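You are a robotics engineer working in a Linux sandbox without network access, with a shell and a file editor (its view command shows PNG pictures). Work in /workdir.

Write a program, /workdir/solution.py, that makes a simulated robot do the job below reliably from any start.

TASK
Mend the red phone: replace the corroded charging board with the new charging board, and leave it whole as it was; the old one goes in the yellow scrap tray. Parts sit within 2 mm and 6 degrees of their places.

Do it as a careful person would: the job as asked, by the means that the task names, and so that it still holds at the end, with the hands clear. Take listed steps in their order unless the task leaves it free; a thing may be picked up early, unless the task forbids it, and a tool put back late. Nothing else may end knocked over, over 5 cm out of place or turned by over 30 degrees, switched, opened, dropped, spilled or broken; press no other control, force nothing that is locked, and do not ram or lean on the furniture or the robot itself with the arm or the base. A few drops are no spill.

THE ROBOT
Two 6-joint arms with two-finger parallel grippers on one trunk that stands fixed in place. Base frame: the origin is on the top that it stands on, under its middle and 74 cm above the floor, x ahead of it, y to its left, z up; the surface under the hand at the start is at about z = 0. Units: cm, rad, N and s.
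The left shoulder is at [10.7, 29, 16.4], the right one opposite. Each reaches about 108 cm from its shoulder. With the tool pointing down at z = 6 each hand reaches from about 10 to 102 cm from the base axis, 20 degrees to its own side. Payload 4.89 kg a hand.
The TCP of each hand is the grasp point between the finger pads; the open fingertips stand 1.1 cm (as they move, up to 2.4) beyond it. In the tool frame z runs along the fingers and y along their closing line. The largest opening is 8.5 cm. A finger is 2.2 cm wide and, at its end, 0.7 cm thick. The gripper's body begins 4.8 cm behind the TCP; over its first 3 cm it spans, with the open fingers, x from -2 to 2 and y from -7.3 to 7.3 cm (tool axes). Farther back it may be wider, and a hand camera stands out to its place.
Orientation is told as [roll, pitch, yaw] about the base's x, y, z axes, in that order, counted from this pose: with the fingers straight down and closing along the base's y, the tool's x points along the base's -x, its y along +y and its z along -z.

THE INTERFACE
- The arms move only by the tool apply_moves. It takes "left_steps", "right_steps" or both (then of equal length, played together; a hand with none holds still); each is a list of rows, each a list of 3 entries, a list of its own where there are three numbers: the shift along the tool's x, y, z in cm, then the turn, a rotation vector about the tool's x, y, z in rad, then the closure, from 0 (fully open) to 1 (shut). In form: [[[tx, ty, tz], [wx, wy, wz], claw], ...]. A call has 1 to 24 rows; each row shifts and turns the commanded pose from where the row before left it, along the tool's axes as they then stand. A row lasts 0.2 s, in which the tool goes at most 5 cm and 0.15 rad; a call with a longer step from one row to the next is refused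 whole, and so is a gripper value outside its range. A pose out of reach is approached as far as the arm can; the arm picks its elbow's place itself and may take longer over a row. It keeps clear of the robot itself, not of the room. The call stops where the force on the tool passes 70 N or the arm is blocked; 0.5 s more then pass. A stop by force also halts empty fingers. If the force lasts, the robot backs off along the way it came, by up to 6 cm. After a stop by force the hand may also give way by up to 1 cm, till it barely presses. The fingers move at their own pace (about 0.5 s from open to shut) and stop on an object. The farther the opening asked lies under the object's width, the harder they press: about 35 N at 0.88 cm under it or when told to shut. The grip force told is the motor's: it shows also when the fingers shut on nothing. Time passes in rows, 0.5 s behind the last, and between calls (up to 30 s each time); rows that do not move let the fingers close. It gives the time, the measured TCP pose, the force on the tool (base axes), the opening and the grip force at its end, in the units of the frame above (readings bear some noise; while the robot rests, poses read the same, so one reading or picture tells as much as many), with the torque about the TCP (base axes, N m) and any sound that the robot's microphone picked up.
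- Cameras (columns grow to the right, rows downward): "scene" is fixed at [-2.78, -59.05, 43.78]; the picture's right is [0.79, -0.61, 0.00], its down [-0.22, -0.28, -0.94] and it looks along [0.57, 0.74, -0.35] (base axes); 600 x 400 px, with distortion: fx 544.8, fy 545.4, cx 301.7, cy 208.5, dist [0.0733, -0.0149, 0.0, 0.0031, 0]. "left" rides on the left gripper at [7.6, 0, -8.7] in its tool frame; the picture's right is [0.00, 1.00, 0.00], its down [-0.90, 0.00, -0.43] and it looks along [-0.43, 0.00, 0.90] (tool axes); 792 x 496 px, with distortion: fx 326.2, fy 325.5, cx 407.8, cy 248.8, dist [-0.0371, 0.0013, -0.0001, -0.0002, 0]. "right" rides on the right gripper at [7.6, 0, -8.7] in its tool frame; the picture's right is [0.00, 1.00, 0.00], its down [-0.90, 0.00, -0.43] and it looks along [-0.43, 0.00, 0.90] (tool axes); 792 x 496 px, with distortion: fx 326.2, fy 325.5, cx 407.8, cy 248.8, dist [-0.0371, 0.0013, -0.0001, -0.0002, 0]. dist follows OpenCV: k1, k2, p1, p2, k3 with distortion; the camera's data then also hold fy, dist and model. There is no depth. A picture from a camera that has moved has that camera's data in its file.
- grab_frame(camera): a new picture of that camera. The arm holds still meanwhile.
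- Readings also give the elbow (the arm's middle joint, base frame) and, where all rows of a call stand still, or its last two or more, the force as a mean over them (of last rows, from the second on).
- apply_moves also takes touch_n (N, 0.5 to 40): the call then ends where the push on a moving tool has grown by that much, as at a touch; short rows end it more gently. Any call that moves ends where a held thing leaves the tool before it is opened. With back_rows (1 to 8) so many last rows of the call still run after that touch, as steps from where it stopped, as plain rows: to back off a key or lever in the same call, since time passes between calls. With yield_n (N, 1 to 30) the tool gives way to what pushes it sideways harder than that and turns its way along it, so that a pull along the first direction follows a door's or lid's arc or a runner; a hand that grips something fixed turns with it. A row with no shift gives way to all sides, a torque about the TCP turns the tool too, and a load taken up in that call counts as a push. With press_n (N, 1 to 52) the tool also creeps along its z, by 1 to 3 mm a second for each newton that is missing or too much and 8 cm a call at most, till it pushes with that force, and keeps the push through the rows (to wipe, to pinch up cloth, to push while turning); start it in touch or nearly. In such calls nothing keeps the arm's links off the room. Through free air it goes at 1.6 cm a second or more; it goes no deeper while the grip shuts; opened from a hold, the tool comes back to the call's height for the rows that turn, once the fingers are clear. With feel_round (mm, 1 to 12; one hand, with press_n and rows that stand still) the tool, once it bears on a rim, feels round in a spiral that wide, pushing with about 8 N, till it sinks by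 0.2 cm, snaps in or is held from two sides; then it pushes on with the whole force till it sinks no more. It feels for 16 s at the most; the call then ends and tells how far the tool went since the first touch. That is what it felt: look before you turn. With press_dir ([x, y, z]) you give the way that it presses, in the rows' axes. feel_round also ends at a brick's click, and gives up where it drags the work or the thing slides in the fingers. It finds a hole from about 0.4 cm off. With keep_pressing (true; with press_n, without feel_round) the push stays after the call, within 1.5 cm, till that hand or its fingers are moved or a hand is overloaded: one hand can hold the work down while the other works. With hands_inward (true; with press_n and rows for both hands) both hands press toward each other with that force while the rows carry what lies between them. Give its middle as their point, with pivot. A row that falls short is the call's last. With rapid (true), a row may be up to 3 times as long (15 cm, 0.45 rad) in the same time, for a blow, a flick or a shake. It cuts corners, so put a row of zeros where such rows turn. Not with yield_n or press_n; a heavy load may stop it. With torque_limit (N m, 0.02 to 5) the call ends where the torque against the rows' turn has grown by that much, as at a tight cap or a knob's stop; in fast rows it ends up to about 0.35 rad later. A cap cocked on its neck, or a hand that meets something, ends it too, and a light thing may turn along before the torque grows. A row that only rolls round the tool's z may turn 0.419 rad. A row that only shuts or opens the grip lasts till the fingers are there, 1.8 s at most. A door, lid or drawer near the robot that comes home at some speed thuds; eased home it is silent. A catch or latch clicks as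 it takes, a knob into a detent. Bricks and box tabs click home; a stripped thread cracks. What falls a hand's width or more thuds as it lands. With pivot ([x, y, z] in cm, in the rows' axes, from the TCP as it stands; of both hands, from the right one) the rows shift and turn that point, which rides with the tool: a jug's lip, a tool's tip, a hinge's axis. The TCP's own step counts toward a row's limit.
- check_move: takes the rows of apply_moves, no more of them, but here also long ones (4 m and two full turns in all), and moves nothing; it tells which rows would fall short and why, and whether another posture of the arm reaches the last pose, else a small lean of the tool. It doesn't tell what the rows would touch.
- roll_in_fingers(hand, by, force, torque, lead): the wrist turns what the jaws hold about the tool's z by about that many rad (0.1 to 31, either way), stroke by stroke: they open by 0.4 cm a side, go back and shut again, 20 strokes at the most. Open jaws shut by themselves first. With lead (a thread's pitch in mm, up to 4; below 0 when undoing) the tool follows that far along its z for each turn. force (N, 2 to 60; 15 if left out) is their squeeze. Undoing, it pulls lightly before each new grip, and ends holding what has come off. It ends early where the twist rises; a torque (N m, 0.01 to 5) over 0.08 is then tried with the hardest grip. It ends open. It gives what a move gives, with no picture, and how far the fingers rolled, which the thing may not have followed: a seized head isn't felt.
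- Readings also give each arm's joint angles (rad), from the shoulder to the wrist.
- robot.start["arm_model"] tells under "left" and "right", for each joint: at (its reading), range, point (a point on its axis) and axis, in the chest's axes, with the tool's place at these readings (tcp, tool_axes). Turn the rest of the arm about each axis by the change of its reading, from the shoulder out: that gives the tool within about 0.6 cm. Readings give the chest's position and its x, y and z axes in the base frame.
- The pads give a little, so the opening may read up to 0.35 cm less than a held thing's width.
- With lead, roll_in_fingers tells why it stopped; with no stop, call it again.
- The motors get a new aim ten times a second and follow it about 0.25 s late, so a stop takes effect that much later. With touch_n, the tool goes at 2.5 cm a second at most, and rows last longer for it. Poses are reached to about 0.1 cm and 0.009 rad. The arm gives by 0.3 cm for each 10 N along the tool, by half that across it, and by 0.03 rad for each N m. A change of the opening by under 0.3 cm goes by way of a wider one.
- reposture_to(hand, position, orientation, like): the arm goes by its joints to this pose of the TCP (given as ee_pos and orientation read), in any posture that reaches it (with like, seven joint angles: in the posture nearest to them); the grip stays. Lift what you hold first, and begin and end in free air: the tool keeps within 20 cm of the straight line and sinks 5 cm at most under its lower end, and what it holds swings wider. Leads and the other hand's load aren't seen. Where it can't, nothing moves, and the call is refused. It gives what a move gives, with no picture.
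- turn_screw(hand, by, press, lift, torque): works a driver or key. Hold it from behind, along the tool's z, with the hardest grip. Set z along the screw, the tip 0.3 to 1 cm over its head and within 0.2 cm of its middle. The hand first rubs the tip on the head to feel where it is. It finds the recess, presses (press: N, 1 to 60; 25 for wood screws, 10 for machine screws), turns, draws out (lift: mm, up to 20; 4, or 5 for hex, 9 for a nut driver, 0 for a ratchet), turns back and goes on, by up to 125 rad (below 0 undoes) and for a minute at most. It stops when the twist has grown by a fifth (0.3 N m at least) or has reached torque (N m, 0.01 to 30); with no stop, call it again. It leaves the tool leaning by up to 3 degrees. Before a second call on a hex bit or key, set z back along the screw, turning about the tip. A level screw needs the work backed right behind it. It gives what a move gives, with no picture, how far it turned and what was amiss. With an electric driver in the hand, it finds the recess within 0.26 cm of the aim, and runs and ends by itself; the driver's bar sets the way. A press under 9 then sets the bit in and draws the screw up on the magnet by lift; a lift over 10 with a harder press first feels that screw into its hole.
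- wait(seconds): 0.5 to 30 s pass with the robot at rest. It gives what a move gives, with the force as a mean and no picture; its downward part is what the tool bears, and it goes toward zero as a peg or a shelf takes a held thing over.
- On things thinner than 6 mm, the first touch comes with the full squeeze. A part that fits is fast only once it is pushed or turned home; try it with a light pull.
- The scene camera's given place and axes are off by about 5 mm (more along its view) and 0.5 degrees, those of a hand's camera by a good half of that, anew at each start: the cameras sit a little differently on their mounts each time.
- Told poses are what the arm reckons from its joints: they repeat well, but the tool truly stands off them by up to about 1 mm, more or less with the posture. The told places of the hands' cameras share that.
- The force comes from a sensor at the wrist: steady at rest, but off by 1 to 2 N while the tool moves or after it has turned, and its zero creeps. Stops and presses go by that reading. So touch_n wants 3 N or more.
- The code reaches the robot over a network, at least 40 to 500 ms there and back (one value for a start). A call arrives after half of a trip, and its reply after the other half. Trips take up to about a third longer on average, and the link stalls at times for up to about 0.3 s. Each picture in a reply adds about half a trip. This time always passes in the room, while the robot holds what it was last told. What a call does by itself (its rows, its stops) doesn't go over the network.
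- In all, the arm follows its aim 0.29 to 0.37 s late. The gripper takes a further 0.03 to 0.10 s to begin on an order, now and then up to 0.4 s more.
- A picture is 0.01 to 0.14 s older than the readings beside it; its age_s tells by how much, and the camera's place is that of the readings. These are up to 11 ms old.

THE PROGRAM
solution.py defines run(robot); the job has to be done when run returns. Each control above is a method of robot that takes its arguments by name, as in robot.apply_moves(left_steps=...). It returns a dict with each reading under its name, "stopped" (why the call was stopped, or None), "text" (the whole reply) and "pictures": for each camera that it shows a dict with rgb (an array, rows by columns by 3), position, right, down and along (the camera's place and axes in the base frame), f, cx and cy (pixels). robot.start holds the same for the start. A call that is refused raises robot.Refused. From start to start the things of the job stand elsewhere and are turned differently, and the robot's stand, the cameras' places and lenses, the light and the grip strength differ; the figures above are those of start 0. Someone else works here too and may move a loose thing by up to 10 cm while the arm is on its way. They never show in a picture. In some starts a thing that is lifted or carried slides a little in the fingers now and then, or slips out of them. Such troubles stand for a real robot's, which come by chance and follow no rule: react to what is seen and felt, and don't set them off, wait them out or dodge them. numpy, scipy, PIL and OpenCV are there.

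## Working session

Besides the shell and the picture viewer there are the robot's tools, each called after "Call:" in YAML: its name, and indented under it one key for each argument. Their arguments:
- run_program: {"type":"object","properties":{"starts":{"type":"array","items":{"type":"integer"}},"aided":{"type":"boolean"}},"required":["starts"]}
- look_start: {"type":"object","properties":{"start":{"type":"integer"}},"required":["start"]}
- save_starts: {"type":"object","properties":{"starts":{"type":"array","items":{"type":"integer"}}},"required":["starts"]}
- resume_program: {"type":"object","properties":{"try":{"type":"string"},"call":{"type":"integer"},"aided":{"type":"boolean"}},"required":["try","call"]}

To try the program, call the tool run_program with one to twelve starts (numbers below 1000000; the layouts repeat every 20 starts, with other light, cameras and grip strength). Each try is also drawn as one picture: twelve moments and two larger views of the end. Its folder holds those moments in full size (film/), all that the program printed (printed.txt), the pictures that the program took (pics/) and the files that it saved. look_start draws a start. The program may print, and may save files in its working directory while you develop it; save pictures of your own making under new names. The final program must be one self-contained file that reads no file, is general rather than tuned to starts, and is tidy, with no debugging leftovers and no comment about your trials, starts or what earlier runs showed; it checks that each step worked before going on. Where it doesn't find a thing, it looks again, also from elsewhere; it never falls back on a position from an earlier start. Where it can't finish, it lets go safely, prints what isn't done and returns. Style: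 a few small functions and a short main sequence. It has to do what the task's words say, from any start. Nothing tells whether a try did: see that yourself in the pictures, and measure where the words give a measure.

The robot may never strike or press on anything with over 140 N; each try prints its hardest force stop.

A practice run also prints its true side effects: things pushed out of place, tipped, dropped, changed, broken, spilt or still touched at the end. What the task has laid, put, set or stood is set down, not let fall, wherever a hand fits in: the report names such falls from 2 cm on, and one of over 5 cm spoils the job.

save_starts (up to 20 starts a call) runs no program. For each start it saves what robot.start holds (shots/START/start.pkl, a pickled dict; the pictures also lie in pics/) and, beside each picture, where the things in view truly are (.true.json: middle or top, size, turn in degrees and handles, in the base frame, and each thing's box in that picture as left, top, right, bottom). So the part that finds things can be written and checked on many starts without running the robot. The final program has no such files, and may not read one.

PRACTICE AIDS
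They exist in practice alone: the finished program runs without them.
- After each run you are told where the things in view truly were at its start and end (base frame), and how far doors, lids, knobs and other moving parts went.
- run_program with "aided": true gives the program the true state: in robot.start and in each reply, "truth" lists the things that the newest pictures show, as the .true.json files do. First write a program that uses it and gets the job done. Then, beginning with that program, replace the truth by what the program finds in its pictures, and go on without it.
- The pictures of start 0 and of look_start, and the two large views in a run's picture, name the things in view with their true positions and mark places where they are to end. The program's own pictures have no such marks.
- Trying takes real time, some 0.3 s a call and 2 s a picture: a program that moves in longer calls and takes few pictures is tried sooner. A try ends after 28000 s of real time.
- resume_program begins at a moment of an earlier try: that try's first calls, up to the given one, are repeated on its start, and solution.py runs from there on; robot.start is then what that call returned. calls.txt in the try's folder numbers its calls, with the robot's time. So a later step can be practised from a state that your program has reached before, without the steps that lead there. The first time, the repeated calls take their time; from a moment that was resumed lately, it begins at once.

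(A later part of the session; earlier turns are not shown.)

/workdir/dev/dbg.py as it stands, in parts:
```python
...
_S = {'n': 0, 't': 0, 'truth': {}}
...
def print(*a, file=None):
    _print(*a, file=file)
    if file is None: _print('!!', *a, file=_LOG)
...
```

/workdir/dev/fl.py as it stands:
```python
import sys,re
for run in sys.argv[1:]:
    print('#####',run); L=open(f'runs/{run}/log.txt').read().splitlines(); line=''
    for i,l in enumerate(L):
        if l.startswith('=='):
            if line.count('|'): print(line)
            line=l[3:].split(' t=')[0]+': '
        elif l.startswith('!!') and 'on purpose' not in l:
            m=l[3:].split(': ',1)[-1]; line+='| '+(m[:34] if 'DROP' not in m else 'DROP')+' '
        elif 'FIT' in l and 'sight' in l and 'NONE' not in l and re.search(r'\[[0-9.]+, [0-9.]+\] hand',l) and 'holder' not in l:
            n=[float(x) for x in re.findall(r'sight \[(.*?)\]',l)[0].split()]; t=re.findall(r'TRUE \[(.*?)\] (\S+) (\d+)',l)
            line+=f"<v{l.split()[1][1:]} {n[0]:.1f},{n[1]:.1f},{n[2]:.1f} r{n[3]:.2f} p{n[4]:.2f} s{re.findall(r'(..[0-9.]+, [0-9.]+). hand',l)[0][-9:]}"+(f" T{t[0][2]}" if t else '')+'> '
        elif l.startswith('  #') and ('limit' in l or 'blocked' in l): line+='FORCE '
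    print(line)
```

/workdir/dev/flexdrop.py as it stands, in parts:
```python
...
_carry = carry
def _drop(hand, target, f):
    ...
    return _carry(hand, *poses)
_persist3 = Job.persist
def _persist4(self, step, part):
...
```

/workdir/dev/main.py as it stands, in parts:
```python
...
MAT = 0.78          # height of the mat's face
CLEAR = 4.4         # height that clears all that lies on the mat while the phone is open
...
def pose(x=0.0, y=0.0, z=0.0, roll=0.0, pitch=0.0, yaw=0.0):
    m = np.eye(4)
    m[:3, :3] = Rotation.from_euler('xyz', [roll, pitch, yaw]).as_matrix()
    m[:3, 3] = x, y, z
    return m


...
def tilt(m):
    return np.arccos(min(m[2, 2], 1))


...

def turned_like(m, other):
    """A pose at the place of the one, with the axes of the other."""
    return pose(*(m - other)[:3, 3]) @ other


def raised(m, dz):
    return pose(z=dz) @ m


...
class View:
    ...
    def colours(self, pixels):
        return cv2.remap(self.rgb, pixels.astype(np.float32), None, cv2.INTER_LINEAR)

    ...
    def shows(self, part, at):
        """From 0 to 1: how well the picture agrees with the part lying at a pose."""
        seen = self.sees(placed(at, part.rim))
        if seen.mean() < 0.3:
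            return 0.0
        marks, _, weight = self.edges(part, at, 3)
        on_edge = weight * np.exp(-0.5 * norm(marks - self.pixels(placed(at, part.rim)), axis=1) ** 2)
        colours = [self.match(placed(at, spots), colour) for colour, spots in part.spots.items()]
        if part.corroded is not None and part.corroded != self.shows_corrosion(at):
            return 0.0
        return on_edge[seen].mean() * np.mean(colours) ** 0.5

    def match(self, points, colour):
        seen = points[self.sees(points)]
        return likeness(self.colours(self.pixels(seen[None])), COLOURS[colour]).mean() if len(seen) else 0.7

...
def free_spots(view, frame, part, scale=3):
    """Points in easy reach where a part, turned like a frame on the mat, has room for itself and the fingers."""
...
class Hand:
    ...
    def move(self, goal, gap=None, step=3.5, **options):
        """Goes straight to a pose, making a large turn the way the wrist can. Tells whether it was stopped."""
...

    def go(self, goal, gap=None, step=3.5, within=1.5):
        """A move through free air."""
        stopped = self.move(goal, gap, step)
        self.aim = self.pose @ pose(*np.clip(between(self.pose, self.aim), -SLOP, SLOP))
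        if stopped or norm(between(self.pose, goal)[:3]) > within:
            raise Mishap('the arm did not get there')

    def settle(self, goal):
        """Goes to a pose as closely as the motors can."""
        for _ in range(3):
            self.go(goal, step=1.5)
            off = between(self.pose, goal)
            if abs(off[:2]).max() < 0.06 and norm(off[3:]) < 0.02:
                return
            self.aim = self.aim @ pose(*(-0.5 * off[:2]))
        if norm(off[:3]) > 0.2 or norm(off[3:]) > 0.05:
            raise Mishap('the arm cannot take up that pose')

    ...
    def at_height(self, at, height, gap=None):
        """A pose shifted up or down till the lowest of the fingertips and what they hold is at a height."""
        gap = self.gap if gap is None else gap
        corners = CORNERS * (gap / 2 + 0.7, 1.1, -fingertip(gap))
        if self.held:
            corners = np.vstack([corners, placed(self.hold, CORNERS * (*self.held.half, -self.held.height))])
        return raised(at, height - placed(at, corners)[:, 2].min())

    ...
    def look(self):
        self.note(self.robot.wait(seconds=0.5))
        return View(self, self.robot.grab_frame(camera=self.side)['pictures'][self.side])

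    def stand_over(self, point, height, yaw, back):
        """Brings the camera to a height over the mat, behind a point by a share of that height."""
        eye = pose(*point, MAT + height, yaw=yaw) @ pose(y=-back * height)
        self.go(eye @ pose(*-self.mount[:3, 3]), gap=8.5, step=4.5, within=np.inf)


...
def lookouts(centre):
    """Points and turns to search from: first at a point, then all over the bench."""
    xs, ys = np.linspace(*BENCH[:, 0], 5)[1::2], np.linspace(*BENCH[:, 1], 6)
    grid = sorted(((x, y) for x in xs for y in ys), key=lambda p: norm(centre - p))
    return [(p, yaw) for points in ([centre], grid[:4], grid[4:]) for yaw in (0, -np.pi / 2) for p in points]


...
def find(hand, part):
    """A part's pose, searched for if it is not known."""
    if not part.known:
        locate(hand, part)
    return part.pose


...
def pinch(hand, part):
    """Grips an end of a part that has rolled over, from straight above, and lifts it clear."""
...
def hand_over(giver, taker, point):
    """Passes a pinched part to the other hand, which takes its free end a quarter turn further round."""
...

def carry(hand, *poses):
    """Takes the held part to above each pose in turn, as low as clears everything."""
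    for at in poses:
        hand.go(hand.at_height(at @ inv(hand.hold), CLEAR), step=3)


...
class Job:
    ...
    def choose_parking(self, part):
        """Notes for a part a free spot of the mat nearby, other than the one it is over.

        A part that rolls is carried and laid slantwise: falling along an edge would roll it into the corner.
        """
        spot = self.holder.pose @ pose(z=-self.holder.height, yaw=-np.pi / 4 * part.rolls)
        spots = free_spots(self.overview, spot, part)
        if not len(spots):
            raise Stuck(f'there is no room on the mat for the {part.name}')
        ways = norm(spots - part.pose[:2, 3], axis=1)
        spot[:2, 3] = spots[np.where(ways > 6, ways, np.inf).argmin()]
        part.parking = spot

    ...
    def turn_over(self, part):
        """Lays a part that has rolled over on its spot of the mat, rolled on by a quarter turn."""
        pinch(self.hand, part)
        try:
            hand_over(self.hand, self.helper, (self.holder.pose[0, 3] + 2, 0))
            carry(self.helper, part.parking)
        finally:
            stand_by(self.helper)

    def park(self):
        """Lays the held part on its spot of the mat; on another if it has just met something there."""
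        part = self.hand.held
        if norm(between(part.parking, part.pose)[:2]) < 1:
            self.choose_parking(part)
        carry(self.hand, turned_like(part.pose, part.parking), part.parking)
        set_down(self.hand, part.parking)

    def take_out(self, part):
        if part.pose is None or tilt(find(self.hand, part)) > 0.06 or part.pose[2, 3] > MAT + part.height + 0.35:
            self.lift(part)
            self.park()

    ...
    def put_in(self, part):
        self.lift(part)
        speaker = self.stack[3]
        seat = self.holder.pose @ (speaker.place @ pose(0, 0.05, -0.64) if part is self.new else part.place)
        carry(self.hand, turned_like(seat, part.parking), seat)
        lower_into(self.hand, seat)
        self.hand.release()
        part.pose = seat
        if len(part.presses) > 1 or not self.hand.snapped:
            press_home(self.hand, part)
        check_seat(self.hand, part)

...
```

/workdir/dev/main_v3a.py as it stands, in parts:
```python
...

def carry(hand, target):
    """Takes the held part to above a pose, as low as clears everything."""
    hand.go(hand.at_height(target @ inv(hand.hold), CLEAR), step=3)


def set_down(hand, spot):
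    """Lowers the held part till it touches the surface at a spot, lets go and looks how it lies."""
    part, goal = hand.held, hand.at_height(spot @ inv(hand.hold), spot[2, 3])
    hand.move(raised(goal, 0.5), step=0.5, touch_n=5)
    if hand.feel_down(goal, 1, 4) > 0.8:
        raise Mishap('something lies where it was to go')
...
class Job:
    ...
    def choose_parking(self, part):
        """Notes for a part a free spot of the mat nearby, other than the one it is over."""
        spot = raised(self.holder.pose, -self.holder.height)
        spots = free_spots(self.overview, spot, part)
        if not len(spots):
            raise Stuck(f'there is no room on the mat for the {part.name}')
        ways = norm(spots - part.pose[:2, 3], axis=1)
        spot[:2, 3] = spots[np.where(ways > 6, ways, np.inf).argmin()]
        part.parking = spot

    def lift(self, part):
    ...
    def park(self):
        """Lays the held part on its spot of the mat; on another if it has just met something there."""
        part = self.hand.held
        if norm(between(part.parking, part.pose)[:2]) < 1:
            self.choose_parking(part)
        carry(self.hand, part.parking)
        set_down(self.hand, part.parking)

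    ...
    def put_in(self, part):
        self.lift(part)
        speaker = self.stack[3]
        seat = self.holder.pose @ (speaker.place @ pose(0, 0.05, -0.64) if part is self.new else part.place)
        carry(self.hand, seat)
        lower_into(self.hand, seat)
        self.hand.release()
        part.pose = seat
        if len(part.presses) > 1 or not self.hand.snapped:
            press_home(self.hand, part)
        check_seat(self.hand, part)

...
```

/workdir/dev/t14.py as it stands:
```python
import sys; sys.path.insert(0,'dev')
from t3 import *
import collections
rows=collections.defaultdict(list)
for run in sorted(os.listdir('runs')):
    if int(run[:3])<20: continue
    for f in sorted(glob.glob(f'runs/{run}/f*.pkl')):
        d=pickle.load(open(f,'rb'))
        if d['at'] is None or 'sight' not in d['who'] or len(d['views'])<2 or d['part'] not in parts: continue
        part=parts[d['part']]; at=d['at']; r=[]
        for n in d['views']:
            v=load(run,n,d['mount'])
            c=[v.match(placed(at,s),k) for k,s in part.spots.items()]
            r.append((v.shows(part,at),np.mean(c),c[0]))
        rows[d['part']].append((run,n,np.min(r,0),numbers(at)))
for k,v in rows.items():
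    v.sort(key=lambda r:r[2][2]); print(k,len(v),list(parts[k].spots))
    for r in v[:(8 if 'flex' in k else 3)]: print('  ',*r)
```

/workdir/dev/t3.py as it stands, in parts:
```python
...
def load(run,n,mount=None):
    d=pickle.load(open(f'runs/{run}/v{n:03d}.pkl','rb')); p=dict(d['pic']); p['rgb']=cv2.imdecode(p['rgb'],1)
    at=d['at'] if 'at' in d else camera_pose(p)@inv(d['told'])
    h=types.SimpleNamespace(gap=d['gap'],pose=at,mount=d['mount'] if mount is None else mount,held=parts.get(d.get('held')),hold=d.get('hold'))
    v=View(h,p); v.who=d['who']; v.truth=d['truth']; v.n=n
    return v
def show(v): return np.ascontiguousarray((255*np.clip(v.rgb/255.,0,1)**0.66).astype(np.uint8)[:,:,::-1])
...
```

Call:
run_program:
  starts: [7,14,3,10,1,2]
  aided: true

```text
start 7: the program ran to its end; ended at 1969 s after 1286 calls; force stops 2, the hardest at 79 N; side effects: none; picture: runs/032_start7/film.png
truly, at the start (base frame, cm): new charging board middle [27.8, -4.5, 1.7], turned -90.0 degrees; red back shell middle [38.8, 18.5, 3.9], turned -90.0 degrees; fix scrap top [43.8, -11.5, 1.2], turned -90.0 degrees; yellow scrap tray middle [43.8, -11.5, 1.9], turned -90.0 degrees; phone repair leaflet middle [64.6, 23.0, 13.3], turned -90.0 degrees; clamped phone middle [38.8, 18.5, 2.3], turned -90.0 degrees; green repair board middle [36.8, 18.5, 0.8], turned -90.0 degrees
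truly, at the end (base frame, cm): new charging board middle [27.8, -4.4, 1.7], turned -90.0 degrees; brown flex strip middle [48.0, 7.4, 1.5], turned -135.0 degrees; black speaker module middle [49.2, 29.5, 1.1], turned -90.0 degrees; silver connector cover middle [38.8, 5.5, 1.1], turned -90.0 degrees; grey charging coil middle [49.2, 18.9, 1.3], turned -90.0 degrees; red back shell middle [38.9, 40.6, 2.3], turned -90.0 degrees; corroded charging board middle [38.9, 24.8, 3.0], turned -90.0 degrees; fix scrap top [43.8, -11.4, 1.2], turned -90.0 degrees; clamped phone middle [38.9, 18.7, 2.3], turned -90.0 degrees; green repair board middle [36.8, 18.6, 0.8], turned -90.0 degrees; phone repair leaflet middle [64.6, 23.0, 13.3], turned -90.0 degrees; yellow scrap tray middle [43.8, -11.4, 1.9], turned -90.0 degrees
flex strip: dropped on purpose
flex strip: dropped on purpose
flex strip: the fingers came down on something
flex strip: it lies askew in the fingers
flex strip: dropped on purpose
flex strip: the fingers came down on something
flex strip: dropped on purpose
flex strip: the flex strip is not where it was expected
flex strip: it slipped out of the fingers
flex strip: the arm did not get there
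flex strip: dropped on purpose
flex strip: it had rolled over, and was given a quarter turn
flex strip: dropped on purpose
flex strip: the fingers came down on something
flex strip: it lies askew in the fingers
flex strip: dropped on purpose
flex strip: dropped on purpose
flex strip: it had rolled over, and was given a quarter turn
flex strip: the arm did not get there
flex strip: the arm cannot take up that pose
flex strip: the arm cannot take up that pose
flex strip: the arm did not get there
flex strip: the fingers came down on something
flex strip: the arm cannot take up that pose
flex strip: the arm did not get there
flex strip: the arm did not get there
flex strip: the arm cannot take up that pose
flex strip: the arm did not get there
flex strip: the arm cannot take up that pose
flex strip: the arm did not get there
flex strip: the fingers came down on something
flex strip: the arm cannot take up that pose
Stopped: the flex strip gave trouble 16 times. Not done:
  put in (flex strip)
END t 1968.8

start 14: the program ran to its end; ended at 903 s after 604 calls; force stops 0; side effects: none; picture: runs/032_start14/film.png
truly, at the start (base frame, cm): new charging board middle [22.8, -9.5, 1.7], turned -90.0 degrees; red back shell middle [33.8, 13.5, 3.9], turned -90.0 degrees; fix scrap top [38.8, -16.5, 1.2], turned -90.0 degrees; phone repair leaflet middle [59.0, 13.5, 13.3], turned -90.0 degrees; yellow scrap tray middle [38.8, -16.5, 1.9], turned -90.0 degrees; clamped phone middle [33.8, 13.5, 2.3], turned -90.0 degrees; green repair board middle [31.8, 13.5, 0.8], turned -90.0 degrees
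truly, at the end (base frame, cm): new charging board middle [22.8, -9.5, 1.7], turned -90.0 degrees; brown flex strip middle [43.0, 2.5, 1.5], turned -136.0 degrees; black speaker module middle [42.8, 32.6, 1.1], turned -90.0 degrees; silver connector cover middle [33.9, 0.5, 1.1], turned -90.0 degrees; grey charging coil middle [44.3, 22.1, 1.3], turned -95.0 degrees; red back shell middle [33.9, 35.5, 2.3], turned -90.0 degrees; corroded charging board middle [33.8, 19.6, 3.0], turned -89.0 degrees; fix scrap top [38.8, -16.5, 1.2], turned -90.0 degrees; clamped phone middle [33.8, 13.5, 2.3], turned -90.0 degrees; green repair board middle [31.8, 13.5, 0.8], turned -90.0 degrees
flex strip: dropped on purpose
flex strip: the fingers did not close on it
flex strip: dropped on purpose
flex strip: dropped on purpose
flex strip: dropped on purpose
flex strip: dropped on purpose
flex strip: it had rolled over, and was given a quarter turn
Stopped: the flex strip is nowhere to be seen. Not done:
  take out (flex strip)
  put in (flex strip)
  take out (flex strip)
  put in (flex strip)
END t 902.8

start 3: the program ran to its end; ended at 1902 s after 1250 calls; force stops 3, the hardest at 78 N; side effects: none; picture: runs/032_start3/film.png
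truly, at the start (base frame, cm): new charging board middle [27.8, -9.5, 1.7], turned -90.0 degrees; red back shell middle [38.8, 13.5, 3.9], turned -90.0 degrees; fix scrap top [43.8, -16.5, 1.2], turned -90.0 degrees; yellow scrap tray middle [43.8, -16.5, 1.9], turned -90.0 degrees; phone repair leaflet middle [64.6, 10.5, 13.3], turned -91.0 degrees; clamped phone middle [38.8, 13.5, 2.3], turned -90.0 degrees; green repair board middle [36.8, 13.5, 0.8], turned -90.0 degrees
truly, at the end (base frame, cm): new charging board middle [27.8, -9.4, 1.7], turned -90.0 degrees; brown flex strip middle [47.8, 2.2, 1.5], turned -135.0 degrees; black speaker module middle [48.2, 30.5, 1.1], turned -90.0 degrees; silver connector cover middle [38.7, 0.6, 1.1], turned -90.0 degrees; grey charging coil middle [49.5, 13.8, 1.3], turned -90.0 degrees; red back shell middle [38.9, 35.9, 2.3], turned -90.0 degrees; corroded charging board middle [39.5, 19.8, 3.0], turned -90.0 degrees; fix scrap top [43.8, -16.4, 1.2], turned -90.0 degrees; clamped phone middle [39.6, 13.7, 2.3], turned -90.0 degrees; green repair board middle [36.8, 13.6, 0.8], turned -90.0 degrees; phone repair leaflet middle [64.6, 10.5, 13.3], turned -91.0 degrees; yellow scrap tray middle [43.8, -16.4, 1.9], turned -90.0 degrees
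flex strip: it slipped out of the fingers
flex strip: the arm did not get there
flex strip: dropped on purpose
flex strip: the fingers came down on something
flex strip: it had rolled over, and was given a quarter turn
flex strip: the arm did not get there
flex strip: the arm cannot take up that pose
flex strip: the arm did not get there
flex strip: the fingers came down on something
flex strip: the arm cannot take up that pose
flex strip: the arm did not get there
flex strip: the fingers came down on something
flex strip: the arm cannot take up that pose
flex strip: the arm cannot take up that pose
flex strip: the arm cannot take up that pose
flex strip: the arm did not get there
flex strip: the arm cannot take up that pose
flex strip: the fingers came down on something
flex strip: the arm cannot take up that pose
flex strip: the arm did not get there
flex strip: the fingers came down on something
flex strip: the fingers came down on something
flex strip: the fingers came down on something
flex strip: the arm cannot take up that pose
Stopped: the flex strip gave trouble 16 times. Not done:
  put in (flex strip)
  take out (flex strip)
  put in (flex strip)
  take out (flex strip)
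  put in (flex strip)
  take out (flex strip)
  put in (flex strip)
END t 1902.1

start 10: the program ran to its end; ended at 1054 s after 782 calls; force stops 0; side effects: none; picture: runs/032_start10/film.png
truly, at the start (base frame, cm): new charging board middle [22.8, -4.5, 1.7], turned -90.0 degrees; red back shell middle [33.8, 18.5, 3.9], turned -90.0 degrees; fix scrap top [38.8, -11.5, 1.2], turned -90.0 degrees; yellow scrap tray middle [38.8, -11.5, 1.9], turned -90.0 degrees; phone repair leaflet middle [59.5, 15.4, 13.3], turned -91.0 degrees; clamped phone middle [33.8, 18.5, 2.3], turned -90.0 degrees; green repair board middle [31.8, 18.5, 0.8], turned -90.0 degrees
truly, at the end (base frame, cm): new charging board middle [22.8, -4.5, 1.7], turned -90.0 degrees; brown flex strip middle [43.1, 7.3, 1.5], turned -135.0 degrees; black speaker module middle [31.8, 34.2, 1.1], turned -90.0 degrees; silver connector cover middle [33.8, 5.1, 1.1], turned -90.0 degrees; grey charging coil middle [44.4, 18.9, 1.3], turned -90.0 degrees; red back shell middle [40.4, 39.9, 2.3], turned -89.0 degrees; corroded charging board middle [33.8, 24.7, 3.0], turned -90.0 degrees; fix scrap top [38.8, -11.5, 1.2], turned -90.0 degrees; clamped phone middle [33.8, 18.6, 2.3], turned -90.0 degrees; green repair board middle [31.8, 18.5, 0.8], turned -90.0 degrees; phone repair leaflet middle [59.5, 15.4, 13.3], turned -91.0 degrees; yellow scrap tray middle [38.8, -11.5, 1.9], turned -90.0 degrees
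flex strip: dropped on purpose
flex strip: it had rolled over, and was given a quarter turn
flex strip: the fingers came down on something
flex strip: the fingers came down on something
flex strip: the fingers came down on something
flex strip: the flex strip is not where it was expected
flex strip: the arm did not get there
flex strip: the arm did not get there
flex strip: the arm cannot take up that pose
flex strip: the arm did not get there
flex strip: the arm did not get there
flex strip: the arm did not get there
flex strip: the arm cannot take up that pose
flex strip: the arm did not get there
flex strip: the arm cannot take up that pose
flex strip: the arm did not get there
flex strip: the fingers came down on something
flex strip: the arm did not get there
flex strip: the arm did not get there
flex strip: the flex strip is not where it was expected
Stopped: the flex strip gave trouble 16 times. Not done:
  put in (flex strip)
  take out (flex strip)
  put in (flex strip)
  take out (flex strip)
  put in (flex strip)
  take out (flex strip)
  put in (flex strip)
END t 1053.6

start 1: the program ran to its end; ended at 152 s after 126 calls; force stops 0; side effects: none; picture: runs/032_start1/film.png
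truly, at the start (base frame, cm): new charging board middle [22.8, -14.5, 1.7], turned -90.0 degrees; red back shell middle [33.8, 8.5, 3.9], turned -90.0 degrees; fix scrap top [35.2, -13.8, 1.2], turned -175.0 degrees; phone repair leaflet middle [59.6, 9.2, 13.3], turned -91.0 degrees; yellow scrap tray middle [35.2, -13.8, 1.9], turned -175.0 degrees; clamped phone middle [33.8, 8.5, 2.3], turned -90.0 degrees; green repair board middle [31.8, 8.5, 0.8], turned -90.0 degrees
truly, at the end (base frame, cm): new charging board middle [22.8, -14.5, 1.7], turned -90.0 degrees; brown flex strip middle [33.8, 8.8, 3.3], turned -90.0 degrees; black speaker module middle [31.1, 24.1, 1.1], turned -90.0 degrees; silver connector cover middle [33.8, -4.5, 1.1], turned -90.0 degrees; grey charging coil middle [44.5, 8.7, 1.3], turned -90.0 degrees; red back shell middle [39.9, 29.9, 2.3], turned -90.0 degrees; corroded charging board middle [33.8, 14.6, 3.0], turned -90.0 degrees; fix scrap top [35.2, -13.8, 1.2], turned -175.0 degrees; clamped phone middle [33.8, 8.5, 2.3], turned -90.0 degrees; green repair board middle [31.8, 8.5, 0.8], turned -90.0 degrees; phone repair leaflet middle [59.6, 9.2, 13.3], turned -91.0 degrees; yellow scrap tray middle [35.2, -13.8, 1.9], turned -175.0 degrees
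Stopped: there is no room on the mat for the flex strip. Not done:
  take out (flex strip)
  put in (flex strip)
  take out (flex strip)
  put in (flex strip)
  take out (flex strip)
  put in (flex strip)
  take out (flex strip)
  put in (flex strip)
END t 151.8

start 2: the program ran to its end; ended at 1271 s after 794 calls; force stops 0; side effects: none; picture: runs/032_start2/film.png
truly, at the start (base frame, cm): new charging board middle [27.8, -4.5, 1.7], turned -90.0 degrees; red back shell middle [38.8, 18.5, 3.9], turned -90.0 degrees; fix scrap top [43.8, -11.5, 1.2], turned -90.0 degrees; yellow scrap tray middle [43.8, -11.5, 1.9], turned -90.0 degrees; phone repair leaflet middle [64.0, 18.5, 13.3], turned -90.0 degrees
truly, at the end (base frame, cm): new charging board middle [27.8, -4.5, 1.7], turned -90.0 degrees; brown flex strip middle [38.7, 18.8, 3.3], turned -90.0 degrees; black speaker module middle [36.1, 34.1, 1.1], turned -90.0 degrees; silver connector cover middle [37.1, -2.8, 1.1], turned -91.0 degrees; grey charging coil middle [49.5, 18.8, 1.3], turned -90.0 degrees; red back shell middle [44.8, 39.8, 2.3], turned -90.0 degrees; corroded charging board middle [38.7, 24.6, 3.0], turned -90.0 degrees; fix scrap top [43.8, -11.5, 1.2], turned -90.0 degrees; clamped phone middle [38.7, 18.5, 2.3], turned -90.0 degrees; green repair board middle [36.8, 18.5, 0.8], turned -90.0 degrees; phone repair leaflet middle [64.0, 18.5, 13.3], turned -90.0 degrees; yellow scrap tray middle [43.8, -11.5, 1.9], turned -90.0 degrees
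flex strip: dropped on purpose
flex strip: the fingers came down on something
flex strip: dropped on purpose
flex strip: the fingers came down on something
flex strip: it lies askew in the fingers
flex strip: dropped on purpose
flex strip: the fingers came down on something
flex strip: dropped on purpose
flex strip: the fingers came down on something
flex strip: it lies askew in the fingers
flex strip: dropped on purpose
flex strip: the fingers came down on something
flex strip: dropped on purpose
flex strip: dropped on purpose
flex strip: it slipped out of the fingers
flex strip: dropped on purpose
END t 1270.6
```

```bash
cd /workdir; python3 dev/fl.py 032_start7 032_start14 032_start3 032_start10 032_start2 | cut -c1-900; grep -n -m12 -B3 "cannot take up\|did not get" runs/032_start10/log.txt | cut -c1-240 | head -60
```

```text
##### 032_start7
take_out flex strip: | DROP <v34 39.6,18.0,3.9 r0.03 p0.41 s.81, 0.82 T27> 
put_in flex strip: | DROP <v48 42.0,15.5,3.5 r0.29 p-0.10 s.87, 0.92 T17> | the fingers came down on something <v54 42.1,15.4,3.5 r0.31 p-0.20 s0.88, 0.9 T19> | it lies askew in the fingers 
take_out flex strip: | DROP <v71 42.5,14.4,3.5 r0.24 p-0.17 s.92, 0.92 T15> | the fingers came down on something <v77 42.5,14.4,3.5 r0.24 p-0.19 s.91, 0.92 T15> 
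put_in flex strip: | DROP <v91 46.4,9.4,2.1 r0.11 p-0.17 s.95, 0.95 T9> | the flex strip is not where it was <v97 47.8,7.0,1.5 r-0.00 p-0.02 s.95, 0.96 T0> 
take_out flex strip: | it slipped out of the fingers | the arm did not get there <v108 38.8,18.8,3.7 r0.00 p-0.00 s0.88, 0.9 T0> | DROP <v115 38.1,18.9,3.7 r-0.01 p0.77 s.65, 0.69 T48> | it had rolled over, and was given  <v120 48.1,7.3,1.6 r0.01 p-0.03 s.94, 0.96 T0> 
put_in flex strip: | DROP <v129 42.3,15.1,3.5 r0.29 p-0.10 s.88, 0.92 T17> | the fingers came down on something <v135 42.3,15.1,3.5 r0.29 p-0.10 s0.9, 0.92 T17> | it lies askew in the fingers 
take_out flex strip: | DROP <v152 38.6,18.7,3.8 r0.01 p-0.05 s.94, 0.89 T1> 
put_in flex strip: | DROP <v166 46.5,9.2,2.0 r0.11 p-0.23 s.64, 0.65 T171> | it had rolled over, and was given  <v183 33.6,19.3,1.2 r-0.10 p0.02 s.51, 0.48 T90> FORCE | the arm did not get there <v198 33.7,19.3,1.2 r-0.11 p0.15 s.51, 0.49 T90> | the arm cannot take up that pose <v213 33.6,18.3,1.5 r-0.11 p0.07 s0.47, 0.5 T90> | the arm cannot take up that pose | the arm did not get there <v228 33.8,18.4,1.4 r-0.11 p0.07 s[0.5, 0.5 T90> | the fingers came down on something <v243 33.8,18.5,1.6 r-0.07 p0.07 s.49, 0.48 T90> | the arm cannot take up that pose | the arm did not get there <v258 33.8,18.4,1.4 r-0.10 p0.07 s0.5, 0.52 T90> FORCE | the arm did not get there <v273 33.8,19.4,1.3 r-0.11 p0.16 s[0.5, 0.5 T90> | the arm cannot take up that pose | the arm did not get there <v288 33.7,18.3,1.1 r0.01 p0.05 s.48, 0.49 T90> | the arm cannot take up that pose | the arm did not get there <v303
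##### 032_start14
take_out flex strip: | DROP <v34 39.5,8.5,2.4 r0.09 p-0.18 s.95, 0.96 T14> | the fingers did not close on it <v41 40.1,8.5,2.1 r0.12 p-0.25 s.94, 0.93 T20> 
put_in flex strip: | DROP <v55 33.7,13.6,3.8 r0.01 p-0.06 s0.93, 0.9 T1> 
take_out flex strip: | DROP <v66 35.9,11.6,3.6 r0.17 p-0.20 s.92, 0.95 T14> 
put_in flex strip: | DROP <v80 33.7,13.9,3.8 r0.01 p-0.05 s0.95, 0.9 T1> 
take_out flex strip: | DROP <v91 40.7,6.0,2.0 r0.11 p-0.22 s.64, 0.65 T169> | it had rolled over, and was given  | the flex strip is nowhere to be se |   take out (flex strip) |   put in (flex strip) |   take out (flex strip) |   put in (flex strip) | END t 902.8 
##### 032_start3
take_out flex strip: | it slipped out of the fingers | the arm did not get there <v34 38.8,13.8,3.7 r0.00 p0.01 s.91, 0.94 T0> | DROP <v41 41.4,10.2,3.6 r0.23 p-0.20 s.45, 0.54 T169> | the fingers came down on something <v47 42.0,10.6,3.5 r0.21 p-0.05 s0.5, 0.69 T169> | it had rolled over, and was given  <v65 33.7,13.4,1.7 r-0.06 p0.18 s.47, 0.44 T90> FORCE | the arm did not get there <v84 34.0,13.4,1.5 r-0.11 p0.17 s.47, 0.49 T90> | the arm cannot take up that pose | the arm did not get there <v103 33.9,13.4,1.0 r-0.03 p0.04 s0.47, 0.5 T90> 
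put_in flex strip: | the fingers came down on something <v122 34.0,14.3,1.2 r-0.17 p0.17 s0.5, 0.43 T90> | the arm cannot take up that pose <v141 34.4,13.4,1.4 r-0.10 p0.05 s.47, 0.48 T90> FORCE | the arm did not get there <v158 34.4,13.4,1.9 r-0.01 p0.09 s.45, 0.45 T90> | the fingers came down on something <v175 34.4,13.7,1.2 r-0.01 p0.03 s.47, 0.46 T90> | the arm cannot take up that pose <v192 34.4,14.4,1.2 r-0.08 p0.01 s.47, 0.47 T90> | the arm cannot take up that pose <v220 34.4,13.4,1.5 r-0.11 p0.17 s.48, 0.49 T90> | the arm cannot take up that pose | the arm did not get there <v237 34.4,13.5,1.5 r-0.07 p0.06 s.47, 0.47 T90> | the arm cannot take up that pose <v256 34.4,13.5,1.6 r-0.07 p0.07 s.46, 0.45 T90> | the fingers came down on something <v273 34.4,13.5,1.4 r-0.10 p0.07 s.49, 0.49 T90> | the arm cannot take up that pose <v290 34.4,13.8,1.0 r-0.00 p0.02 s.47, 0.46 T90> FORCE | 
##### 032_start10
take_out flex strip: | DROP <v34 39.8,11.5,2.4 r0.01 p-0.20 s0.6, 0.67 T179> | it had rolled over, and was given  <v65 28.6,20.1,1.3 r0.09 p0.06 s.48, 0.46> | the fingers came down on something <v78 28.6,20.0,0.8 r-0.32 p0.05 s.47, 0.47 T90> | the fingers came down on something <v91 28.6,19.3,1.4 r0.01 p0.04 s.49, 0.47> 
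put_in flex strip: | the fingers came down on something <v108 28.6,21.2,1.4 r0.03 p0.03 s.46, 0.46> | the flex strip is not where it was <v119 28.6,19.2,1.3 r0.07 p0.05 s.47, 0.49> | the arm did not get there | the arm did not get there <v132 28.6,20.1,1.3 r0.07 p0.06 s.51, 0.48> | the arm cannot take up that pose <v145 28.7,20.1,1.3 r0.07 p0.17 s0.5, 0.48> | the arm did not get there | the arm did not get there <v160 28.6,19.3,1.2 r-0.11 p0.15 s.49, 0.47> | the arm did not get there | the arm cannot take up that pose | the arm did not get there <v175 28.6,20.1,1.2 r0.03 p0.03 s.49, 0.47> | the arm cannot take up that pose | the arm did not get there <v188 28.6,19.3,1.5 r-0.02 p0.06 s.48, 0.45> | the fingers came down on something <v203 28.6,20.1,1.4 r0.08 p0.17 s.48, 0.47> | the arm did not get there <v216 28.6,20.0,1.2 r-0.37 p0.06 s.48, 0.48 T90> | the arm did not get there | the flex
##### 032_start2
take_out flex strip: | DROP <v34 45.0,13.2,2.1 r0.12 p-0.34 s.84, 0.85 T27> | the fingers came down on something <v40 45.0,13.2,2.1 r0.12 p-0.35 s.87, 0.86 T27> 
put_in flex strip: | DROP <v54 46.0,10.1,2.1 r0.11 p-0.19 s.92, 0.92 T11> | the fingers came down on something <v60 45.9,10.1,2.1 r0.11 p-0.15 s.94, 0.97 T11> | it lies askew in the fingers 
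take_out flex strip: | DROP <v77 42.6,14.2,3.5 r0.25 p-0.08 s0.89, 0.9 T14> | the fingers came down on something <v83 42.6,14.2,3.5 r0.25 p-0.07 s.91, 0.91 T14> 
put_in flex strip: | DROP <v97 42.7,14.6,3.4 r0.34 p-0.29 s.88, 0.85 T23> | the fingers came down on something <v103 42.7,14.6,3.4 r0.34 p-0.31 s.87, 0.85 T23> | it lies askew in the fingers 
take_out flex strip: | DROP <v120 42.0,16.1,3.3 r0.21 p-0.21 s0.9, 0.89 T14> | the fingers came down on something <v126 41.9,16.1,3.3 r0.21 p-0.16 s.91, 0.93 T14> 
put_in flex strip: | DROP <v140 38.8,18.4,3.8 r-0.01 p-0.03 s0.93, 0.9 T0> 
take_out flex strip: | DROP <v151 42.0,15.4,3.5 r0.26 p0.34 s.46, 0.55 T156> | it slipped out of the fingers <v156 41.5,3.3,1.6 r-0.00 p-0.07 s0.9, 0.91 T0> 
put_in flex strip: | DROP <v170 38.2,18.6,3.9 r-0.00 p-0.00 s.92, 0.87 T4> | END t 1270.6 
333-  #445 607.0 put_in/pick/go n=1 [28.75, 14.21, 7.31] [-0.059, 0.072, -1.573] F [-0.7, 0.6, 0.2] gap 1.67 0.0  
334- FIT v120 flex strip put_in/pick/confirm [28.558 18.404  0.631  0.068  0.053 -0.001] [0.45] hand [-0.219 -3.682 -6.962 -0.004] TRUE [43.1, 7.3, 1.5] -135.0 90 0.2s
335-  #448 609.9 put_in/pick/settle/go n=3 [29.14, 13.79, 5.12] [-0.028, 0.082, -1.578] F [5.2, 0.9, 41.1] gap 1.91 3.8  
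336:!! flex strip: the arm did not get there
337-  #449 611.3 rise/go n=3 [28.75, 13.43, 6.62] [-0.059, 0.071, -1.572] F [-0.2, 0.2, -0.1] gap 1.61 0.1  
338:!! flex strip: the arm did not get there
--
364-  #491 667.3 put_in/pick/settle/go n=3 [28.78, 24.6, 4.8] [0.058, -0.07, 1.564] F [-7.1, 5.1, 10.0] gap 1.56 0.1  
365-  #492 668.2 put_in/pick/settle/go n=1 [28.78, 24.6, 4.79] [0.051, -0.07, 1.562] F [-6.6, 3.3, 18.2] gap 1.61 0.1  
366-  #493 669.2 put_in/pick/settle/go n=1 [28.79, 24.61, 4.78] [0.044, -0.072, 1.562] F [-6.5, 0.0, 28.5] gap 1.61 0.1  
367:!! flex strip: the arm cannot take up that pose
--
390-  #531 718.9 put_in/pick/go n=4 [28.95, 15.05, 7.51] [0.171, -0.072, 1.567] F [-4.4, 5.4, -2.2] gap 1.65 0.1  
391- FIT v146 flex strip put_in/pick/confirm [28.436 20.159  0.787  0.07   0.167  0.   ] [0.49] hand [ 0.677  4.615 -7.05   0.001] TRUE [43.1, 7.3, 1.5] -135.0 90 0.1s
392-  #534 721.7 put_in/pick/settle/go n=3 [29.48, 15.09, 5.22] [0.145, -0.068, 1.553] F [5.5, -3.4, 33.0] gap 1.91 3.8  
393:!! flex strip: the arm did not get there
394-  #535 723.8 rise/go n=3 [28.89, 15.03, 7.02] [0.171, -0.07, 1.56] F [-4.1, 4.5, -2.6] gap 1.61 0.0  
395:!! flex strip: the arm did not get there
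--
420- FIT v160 flex strip put_in/locate/sight [28.63  19.318  1.209 -0.112  0.151 -0.018] [0.49, 0.47] hand [  0.165  -5.201 -11.481  -0.112] 1.1s
421-  #579 781.4 put_in/pick/go n=24 [28.73, 24.42, 10.21] [-0.075, -0.054, 0.075] F [-2.8, 2.9, -1.1] gap 1.61 0.1  
422-  #580 782.3 put_in/pick/go n=1 [28.73, 24.42, 10.21] [-0.075, -0.054, 0.077] F [-2.5, 2.9, -1.3] gap 1.61 0.0  
423:!! flex strip: the arm did not get there
--
431-  #591 799.1 put_in/pick/settle/go n=3 [28.95, 24.2, 4.95] [-0.143, -0.098, -1.557] F [-2.2, -4.3, 25.4] gap 1.56 0.0  
432-  #592 800.1 put_in/pick/settle/go n=1 [29.6, 24.18, 4.71] [-0.134, -0.089, -1.557] F [14.3, -5.2, 39.6] gap 2.05 7.2  
433-  #593 801.8 put_in/pick/settle/go n=1 [28.77, 24.21, 4.07] [-0.155, -0.094, -1.557] F [13.2, -4.2, 46.3] gap 2.6 16.5  
434:!! flex strip: the arm cannot take up that pose
435-  #594 803.1 rise/go n=4 [28.18, 23.96, 4.6] [-0.166, -0.108, -1.551] F [0.1, -1.5, 7.2] gap 1.65 0.1  stopped in row 4 (right hand): the held thing left the tool; the commanded pose is now the
436:!! flex strip: the arm did not get there
--
463-  #637 863.7 put_in/pick/settle/go n=3 [28.54, 14.92, 5.02] [0.012, 0.0, -1.578] F [-3.1, -2.9, 21.3] gap 1.65 0.0  
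464-  #638 864.7 put_in/pick/settle/go n=1 [28.56, 14.92, 5.0] [0.025, 0.002, -1.578] F [-7.8, -6.6, 39.7] gap 1.61 0.1  
465-  #639 865.7 put_in/pick/settle/go n=1 [28.59, 14.94, 5.0] [0.019, -0.002, -1.578] F [-10.3, -10.4, 61.2] gap 1.56 0.1  
466:!! flex strip: the arm cannot take up that pose
467-  #640 867.0 rise/go n=3 [28.6, 14.75, 5.75] [-0.021, -0.005, -1.578] F [-0.2, 0.2, 0.1] gap 1.67 0.1  
468:!! flex strip: the arm did not get there
--
525-  #729 982.5 put_in/pick/go n=4 [28.96, 15.1, 7.49] [0.175, -0.083, 1.566] F [0.0, -0.1, 0.0] gap 1.67 0.0  
526- FIT v204 flex strip put_in/pick/confirm [28.478 20.036  1.108  0.082  0.173 -0.002] [0.48] hand [ 0.683  4.38  -6.753  0.001] TRUE [43.1, 7.3, 1.5] -135.0 90 0.4s
527-  #732 985.4 put_in/pick/settle/go n=3 [29.45, 15.05, 5.28] [0.154, -0.082, 1.546] F [8.0, -5.2, 31.7] gap 1.87 3.3  
528:!! flex strip: the arm did not get there
--
550- FIT v216 flex strip put_in/locate/sight [28.576 19.989  1.241 -0.371  0.057 -0.011] [0.48, 0.48] hand [  0.185  -4.154 -11.399  -0.373] TRUE [43.1, 7.3, 1.5] -135.0 90 1.1s
551-  #770 1035.9 put_in/pick/go n=24 [28.56, 24.6, 10.44] [-0.026, -0.155, 0.211] F [2.6, -2.3, 0.9] gap 1.67 0.1  
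552-  #771 1036.8 put_in/pick/go n=1 [28.57, 24.6, 10.44] [-0.026, -0.155, 0.213] F [2.3, -2.3, 0.9] gap 1.67 0.1  
553:!! flex strip: the arm did not get there
```

```bash
cd /workdir && cat > dev/t15.py <<'E'
import sys; sys.path.insert(0,'dev')
from t3 import *
import re
# number of free spots for each part in the unaided runs
for run in sorted(os.listdir('runs')):
    if run[:3] not in ('025','026'): continue
    L=open(f'runs/{run}/log.txt').read().splitlines(); out=[]; name=None
    for l in L:
        m=re.match(r'== (\w+) (.*) t=',l)
        if m: name=m.group(2) if m.group(1) in('take_out','scrap') or m.group(2)=='new board' and m.group(1)=='put_in' else None
        m=re.match(r' FIT v(\d+) phone holder \S+survey/confirm \[(.*?)\]',l)
        if m and name:
            v=load(run,int(m.group(1))); h=pose(*map(float,m.group(2).split())); 
            out.append(f'{name[:5]} {len(free_spots(v,raised(h,-1),parts[name]))//9}'); name=None
    print(run,out)
E
python3 dev/t15.py; sed -i 's/if int(run\[:3\])<20/if int(run[:3])<24/' dev/t14.py; cat >> dev/t14.py <<'E'
print('all strip fits by score')
import re
for r in sorted(rows['flex strip'],key=lambda r:r[2][2]):
    l=[l for l in open(f'runs/{r[0]}/log.txt') if l.startswith(f' FIT v{r[1]} flex')][-1]
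    t=re.findall(r'TRUE \[(.*?)\] (\S+) (\d+)',l)
    off=norm(np.array(eval(t[0][0]))[:2]-r[3][:2]) if t else 99
    rows.setdefault(('FALSE' if off>2 else 'T%d'%(round(int(t[0][2])/22.5)*22.5)),[]).append(r[2])
for k,v in rows.items():
    if k[0] in 'FT': print(k,len(v),'min',np.min(v,0),'med',np.median(v,0),'max',np.max(v,0))
E
python3 dev/t14.py | sed -n '/all strip/,$p'
```

```text
025_start102 ['back  24', 'coil 32', 'conne 155', 'speak 59', 'flex  62', 'corro 30', 'new b 34']
025_start103 ['back  83', 'coil 57', 'conne 181', 'speak 84', 'flex  49', 'corro 52', 'new b 53']
025_start104 ['back  52', 'coil 53', 'conne 175', 'speak 81', 'flex  46', 'corro 52', 'new b 52']
025_start105 ['back  61', 'coil 57', 'conne 178', 'speak 88', 'flex  46', 'corro 55', 'new b 55']
025_start106 ['back  50', 'coil 53', 'conne 174', 'speak 84', 'flex  46', 'corro 52', 'new b 52']
025_start113 ['back  83', 'coil 33', 'conne 151', 'speak 59', 'flex  35', 'corro 23', 'new b 24']
026_start100 ['back  82', 'coil 41', 'conne 82', 'speak 50', 'flex  33', 'corro 40', 'new b 39']
026_start101 ['back  95', 'coil 6', 'conne 69', 'speak 8', 'flex  26', 'corro 5', 'new b 5']
026_start107 ['back  21', 'coil 31', 'conne 137', 'speak 51', 'flex  14', 'corro 14', 'new b 14']
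026_start108 ['back  15', 'coil 17', 'conne 108', 'speak 30', 'flex  19', 'corro 10', 'new b 11']
026_start109 ['back  32', 'coil 48', 'conne 141', 'speak 64', 'flex  41', 'corro 42', 'new b 42']
026_start110 ['back  17', 'coil 17', 'conne 111', 'speak 39', 'flex  18', 'corro 12', 'new b 11']
026_start114 ['back  2', 'coil 20', 'conne 114', 'speak 46', 'flex  19']
026_start115 ['back  50', 'coil 30', 'conne 150', 'speak 51', 'flex  40', 'corro 29', 'new b 28']
026_start116 ['back  37', 'coil 30', 'conne 147', 'speak 53', 'flex  22', 'corro 25', 'new b 26']
026_start117 ['back  88', 'coil 54', 'conne 174', 'speak 85', 'flex  52', 'corro 52', 'new b 54']
026_start118 ['back  68', 'coil 59', 'conne 182', 'speak 85', 'flex  47', 'corro 52', 'new b 52']
026_start119 ['back  7', 'coil 27', 'conne 146', 'speak 53', 'flex  33', 'corro 43', 'new b 43']
all strip fits by score
T90 18 min [0.403 0.345 0.   ] med [0.456 0.424 0.   ] max [0.65  0.718 0.687]
FALSE 50 min [0.416 0.339 0.009] med [0.474 0.493 0.01 ] max [0.523 0.63  0.727]
T67 8 min [0.515 0.614 0.328] med [0.527 0.638 0.445] max [0.539 0.655 0.5  ]
T45 18 min [0.52  0.487 0.66 ] med [0.571 0.519 0.718] max [0.712 0.778 0.867]
T135 1 min [0.519 0.562 0.74 ] med [0.519 0.562 0.74 ] max [0.519 0.562 0.74 ]
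T22 32 min [0.767 0.83  0.884] med [0.88  0.933 0.941] max [0.946 0.964 0.968]
T180 41 min [0.449 0.5   0.913] med [0.652 0.52  0.947] max [0.683 0.572 0.973]
T0 48 min [0.872 0.827 0.915] med [0.922 0.941 0.963] max [0.949 0.965 0.974]
T157 1 min [0.463 0.524 0.983] med [0.463 0.524 0.983] max [0.463 0.524 0.983]
```

```bash
cd /workdir && python3 - <<'E'
s=open('dev/main.py').read()
def rep(a,b):
    global s
    assert s.count(a)==1,(s.count(a),a)
    s=s.replace(a,b)
rep('''def carry(hand, *poses):
    """Takes the held part to above each pose in turn, as low as clears everything."""
    for at in poses:
''','''def carry(hand, target):
    """Takes the held part to above a pose, as low as clears everything.

    A part that rolls goes slantwise: should it fall, it then lies across the holder's edge, not tight beside it.
    """
    slantwise = target @ pose(yaw=-np.pi / 4)
    turned = pose(*(hand.held.pose - target)[:3, 3]) @ slantwise
    for at in (turned, slantwise, target) if hand.held.rolls else (target,):
''')
rep('''def turned_like(m, other):
    """A pose at the place of the one, with the axes of the other."""
    return pose(*(m - other)[:3, 3]) @ other


''','')
rep('''        """Notes for a part a free spot of the mat nearby, other than the one it is over.

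        A part that rolls is carried and laid slantwise: falling along an edge would roll it into the corner.
        """
        spot = self.holder.pose @ pose(z=-self.holder.height, yaw=-np.pi / 4 * part.rolls)
        spots = free_spots(self.overview, spot, part)
''','''        """Notes for a part a free spot of the mat nearby, other than the one it is over."""
        spot = raised(self.holder.pose, -self.holder.height)
        for point, yaw in lookouts(spot[:2, 3]):
            spots = free_spots(self.overview, spot, part)
            if len(spots) or self.hand.held:
                break
            self.hand.stand_over(point, 36, yaw, 0.35)
            self.overview = self.hand.look()
''')
rep('carry(self.hand, turned_like(part.pose, part.parking), part.parking)','carry(self.hand, part.parking)')
rep('carry(self.hand, turned_like(seat, part.parking), seat)','carry(self.hand, seat)')
rep('''        """From 0 to 1: how well the picture agrees with the part lying at a pose."""''','''        """From 0 to 1: how well the picture agrees with the part lying at a pose. Its main colour has to show."""''')
rep('return on_edge[seen].mean() * np.mean(colours) ** 0.5','return on_edge[seen].mean() * (np.mean(colours) * min(colours[0] / 0.15, 1)) ** 0.5')
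rep('''        """Lays a part that has rolled over on its spot of the mat, rolled on by a quarter turn."""
        pinch(self.hand, part)
        try:
            hand_over(self.hand, self.helper, (self.holder.pose[0, 3] + 2, 0))
            carry(self.helper, part.parking)
''','''        """Lays a part that has rolled over on its spot of the mat, rolled on by a quarter turn.

        If it then stands on edge it hardly shows in a picture, so it is next gripped where it was laid.
        """
        pinch(self.hand, part)
        try:
            hand_over(self.hand, self.helper, (self.holder.pose[0, 3] + 2, 0))
            carry(self.helper, part.parking)
            part.known = self.helper.gap < part.height + 0.25
''')
rep('''        if part.pose is None or tilt(find(self.hand, part)) > 0.06 or part.pose[2, 3] > MAT + part.height + 0.35:
''','''        if part.pose is None or not self.on_mat(part):
''')
rep('''    def take_out(self, part):
''','''    def on_mat(self, part):
        at = find(self.hand, part)
        return tilt(at) < 0.06 and at[2, 3] < MAT + part.height + 0.35 and not part.rolled

    def take_out(self, part):
''')
rep('''    def go(self, goal, gap=None, step=3.5, within=1.5):
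        """A move through free air."""
        stopped = self.move(goal, gap, step)
''','''    def go(self, goal, gap=None, step=3.5, within=1.5, **options):
        """A move through free air."""
        stopped = self.move(goal, gap, step, **options)
''')
rep("self.go(goal, step=1.5)\n            off","self.go(goal, step=1.5, touch_n=10)\n            off")
open('dev/main.py','w').write(s)
h=open('dev/flexdrop.py').read()
a=h.index('def carry('); b=h.index('_persist3 =')
h=h[:a]+'''def carry(hand, target):
    if 'rng' not in _S: _S['rng'] = np.random.default_rng(int(hand.robot.start['pictures']['right']['rgb'].sum()) % 100019)
    if hand.side == 'right' and hand.held.name == 'flex strip' and _S.get('arm'):
        _S.pop('arm'); rng = _S['rng']
        slantwise = target @ pose(yaw=-np.pi / 4); poses = (pose(*(hand.held.pose - target)[:3, 3]) @ slantwise, slantwise, target)
        leg = rng.choice(3, p=(0.1, 0.75, 0.15))
        for at in poses[:leg]: hand.go(hand.at_height(at @ inv(hand.hold), CLEAR), step=3)
        _drop(hand, poses[leg], rng.uniform(0.2, 1))
    return _carry(hand, target)
'''+h[b:]
open('dev/flexdrop.py','w').write(h)
E
cat dev/main.py dev/dbg.py dev/flexdrop.py > solution.py && python3 -c "import ast;ast.parse(open('solution.py').read())"; grep -n "turn_over" runs/032_start14/log.txt | cut -c1-200 | head -30
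```

```text
378:  #428 612.6 take_out/turn_over/pinch/go n=5 [43.61, 10.11, 6.9] [0.003, 0.103, 0.936] F [-0.1, 0.5, 0.1] gap 2.04 0.1  
379:  #429 613.9 take_out/turn_over/pinch/settle/go n=2 [43.58, 10.11, 4.89] [0.003, 0.103, 0.937] F [0.2, 0.7, 0.6] gap 2.04 0.2  
380:  #430 618.3 take_out/turn_over/pinch/feel_down n=21 [43.57, 10.08, 3.32] [0.002, 0.101, 0.937] F [0.2, 0.2, 0.8] gap 2.04 0.0  stopped in row 18 (right hand): TOUCH
381:  #431 619.8 take_out/turn_over/pinch/feel_down n=7 [43.57, 10.08, 3.32] [0.002, 0.101, 0.937] F [-0.2, -0.1, 0.8] gap 2.04 0.2  stopped in row 4 (right hand): TOUCH
383:  #432 621.0 take_out/turn_over/pinch n=1 [43.59, 10.06, 3.43] [0.002, 0.101, 0.937] F [0.5, 0.0, -0.1] gap 2.04 0.0  
384:  #433 622.9 take_out/turn_over/pinch/grip/fingers n=3 [43.59, 10.07, 3.43] [0.002, 0.101, 0.937] F [0.4, -0.2, 0.1] gap 1.32 39.4  
385:  #434 625.7 take_out/turn_over/pinch/rise/go n=9 [43.57, 10.07, 7.56] [0.002, 0.101, 0.937] F [-0.1, -0.1, -0.8] gap 1.32 39.7  
386:  #435 628.6 take_out/turn_over/hand_over/go n=10 [40.57, -1.65, 8.11] [0.784, 0.0, 0.0] F [0.1, 0.4, 1.3] gap 1.32 39.6  
387:  #436 633.2 take_out/turn_over/hand_over/go n=18 [30.94, 5.79, 12.2] [-0.788, 0.0, 0.003] F [0.3, 1.3, -0.3] gap 3.55 0.0  
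388:  #437 634.9 take_out/turn_over/hand_over/settle/go n=4 [30.92, 1.52, 8.0] [-0.789, 0.0, 0.003] F [0.1, 1.3, -1.0] gap 3.55 0.0  
389:  #438 636.7 take_out/turn_over/hand_over/grip/fingers n=3 [30.92, 1.52, 8.01] [-0.791, 0.0, 0.003] F [-0.1, 1.2, -0.1] gap 0.77 39.8  
390:  #439 638.0 take_out/turn_over/hand_over/fingers n=1 [40.56, -1.6, 8.06] [0.784, -0.002, -0.002] F [-0.3, 0.2, 1.2] gap 3.0 0.0  
391:  #440 639.4 take_out/turn_over/hand_over/go n=2 [40.48, -5.85, 12.3] [0.786, 0.0, -0.002] F [-0.2, 0.4, 1.1] gap 3.0 0.1  
392:  #441 641.7 take_out/turn_over/hand_over/go n=7 [35.82, -24.93, 25.18] [0.002, 0.002, -0.002] F [0.9, 0.4, 0.6] gap 3.0 0.0  
393:  #442 644.5 take_out/turn_over/carry/carry/go n=9 [39.44, -0.95, 6.91] [-0.003, -0.007, 0.782] F [-1.7, 0.1, 1.0] gap 0.77 40.4  
394:  #443 649.0 take_out/turn_over/stand_by/let_go n=24 [39.47, -0.98, 3.68] [-0.005, -0.005, 0.782] F [1.2, 0.2, 1.6] gap 0.77 39.5  stopped in row 19 (left hand): TOUCH
395:  #444 650.3 take_out/turn_over/stand_by/let_go/release/fingers n=1 [39.46, -0.98, 3.68] [-0.005, -0.007, 0.782] F [0.9, 0.0, 0.7] gap 1.73 0.0  
396:  #445 652.1 take_out/turn_over/stand_by/let_go/release/rise/go n=4 [39.56, -0.98, 8.4] [-0.005, -0.007, 0.782] F [0.4, 0.2, 0.3] gap 1.73 0.1  
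397:  #446 654.6 take_out/turn_over/stand_by/let_go n=8 [39.56, -0.98, 42.05] [-0.004, -0.004, 0.78] F [0.2, 0.0, -0.4] gap 1.73 0.0  
398:  #447 657.8 take_out/turn_over/stand_by n=11 [50.1, 44.98, 54.98] [-0.002, 0.003, 0.002] F [1.7, 0.1, -1.2] gap 1.73 0.1  
```

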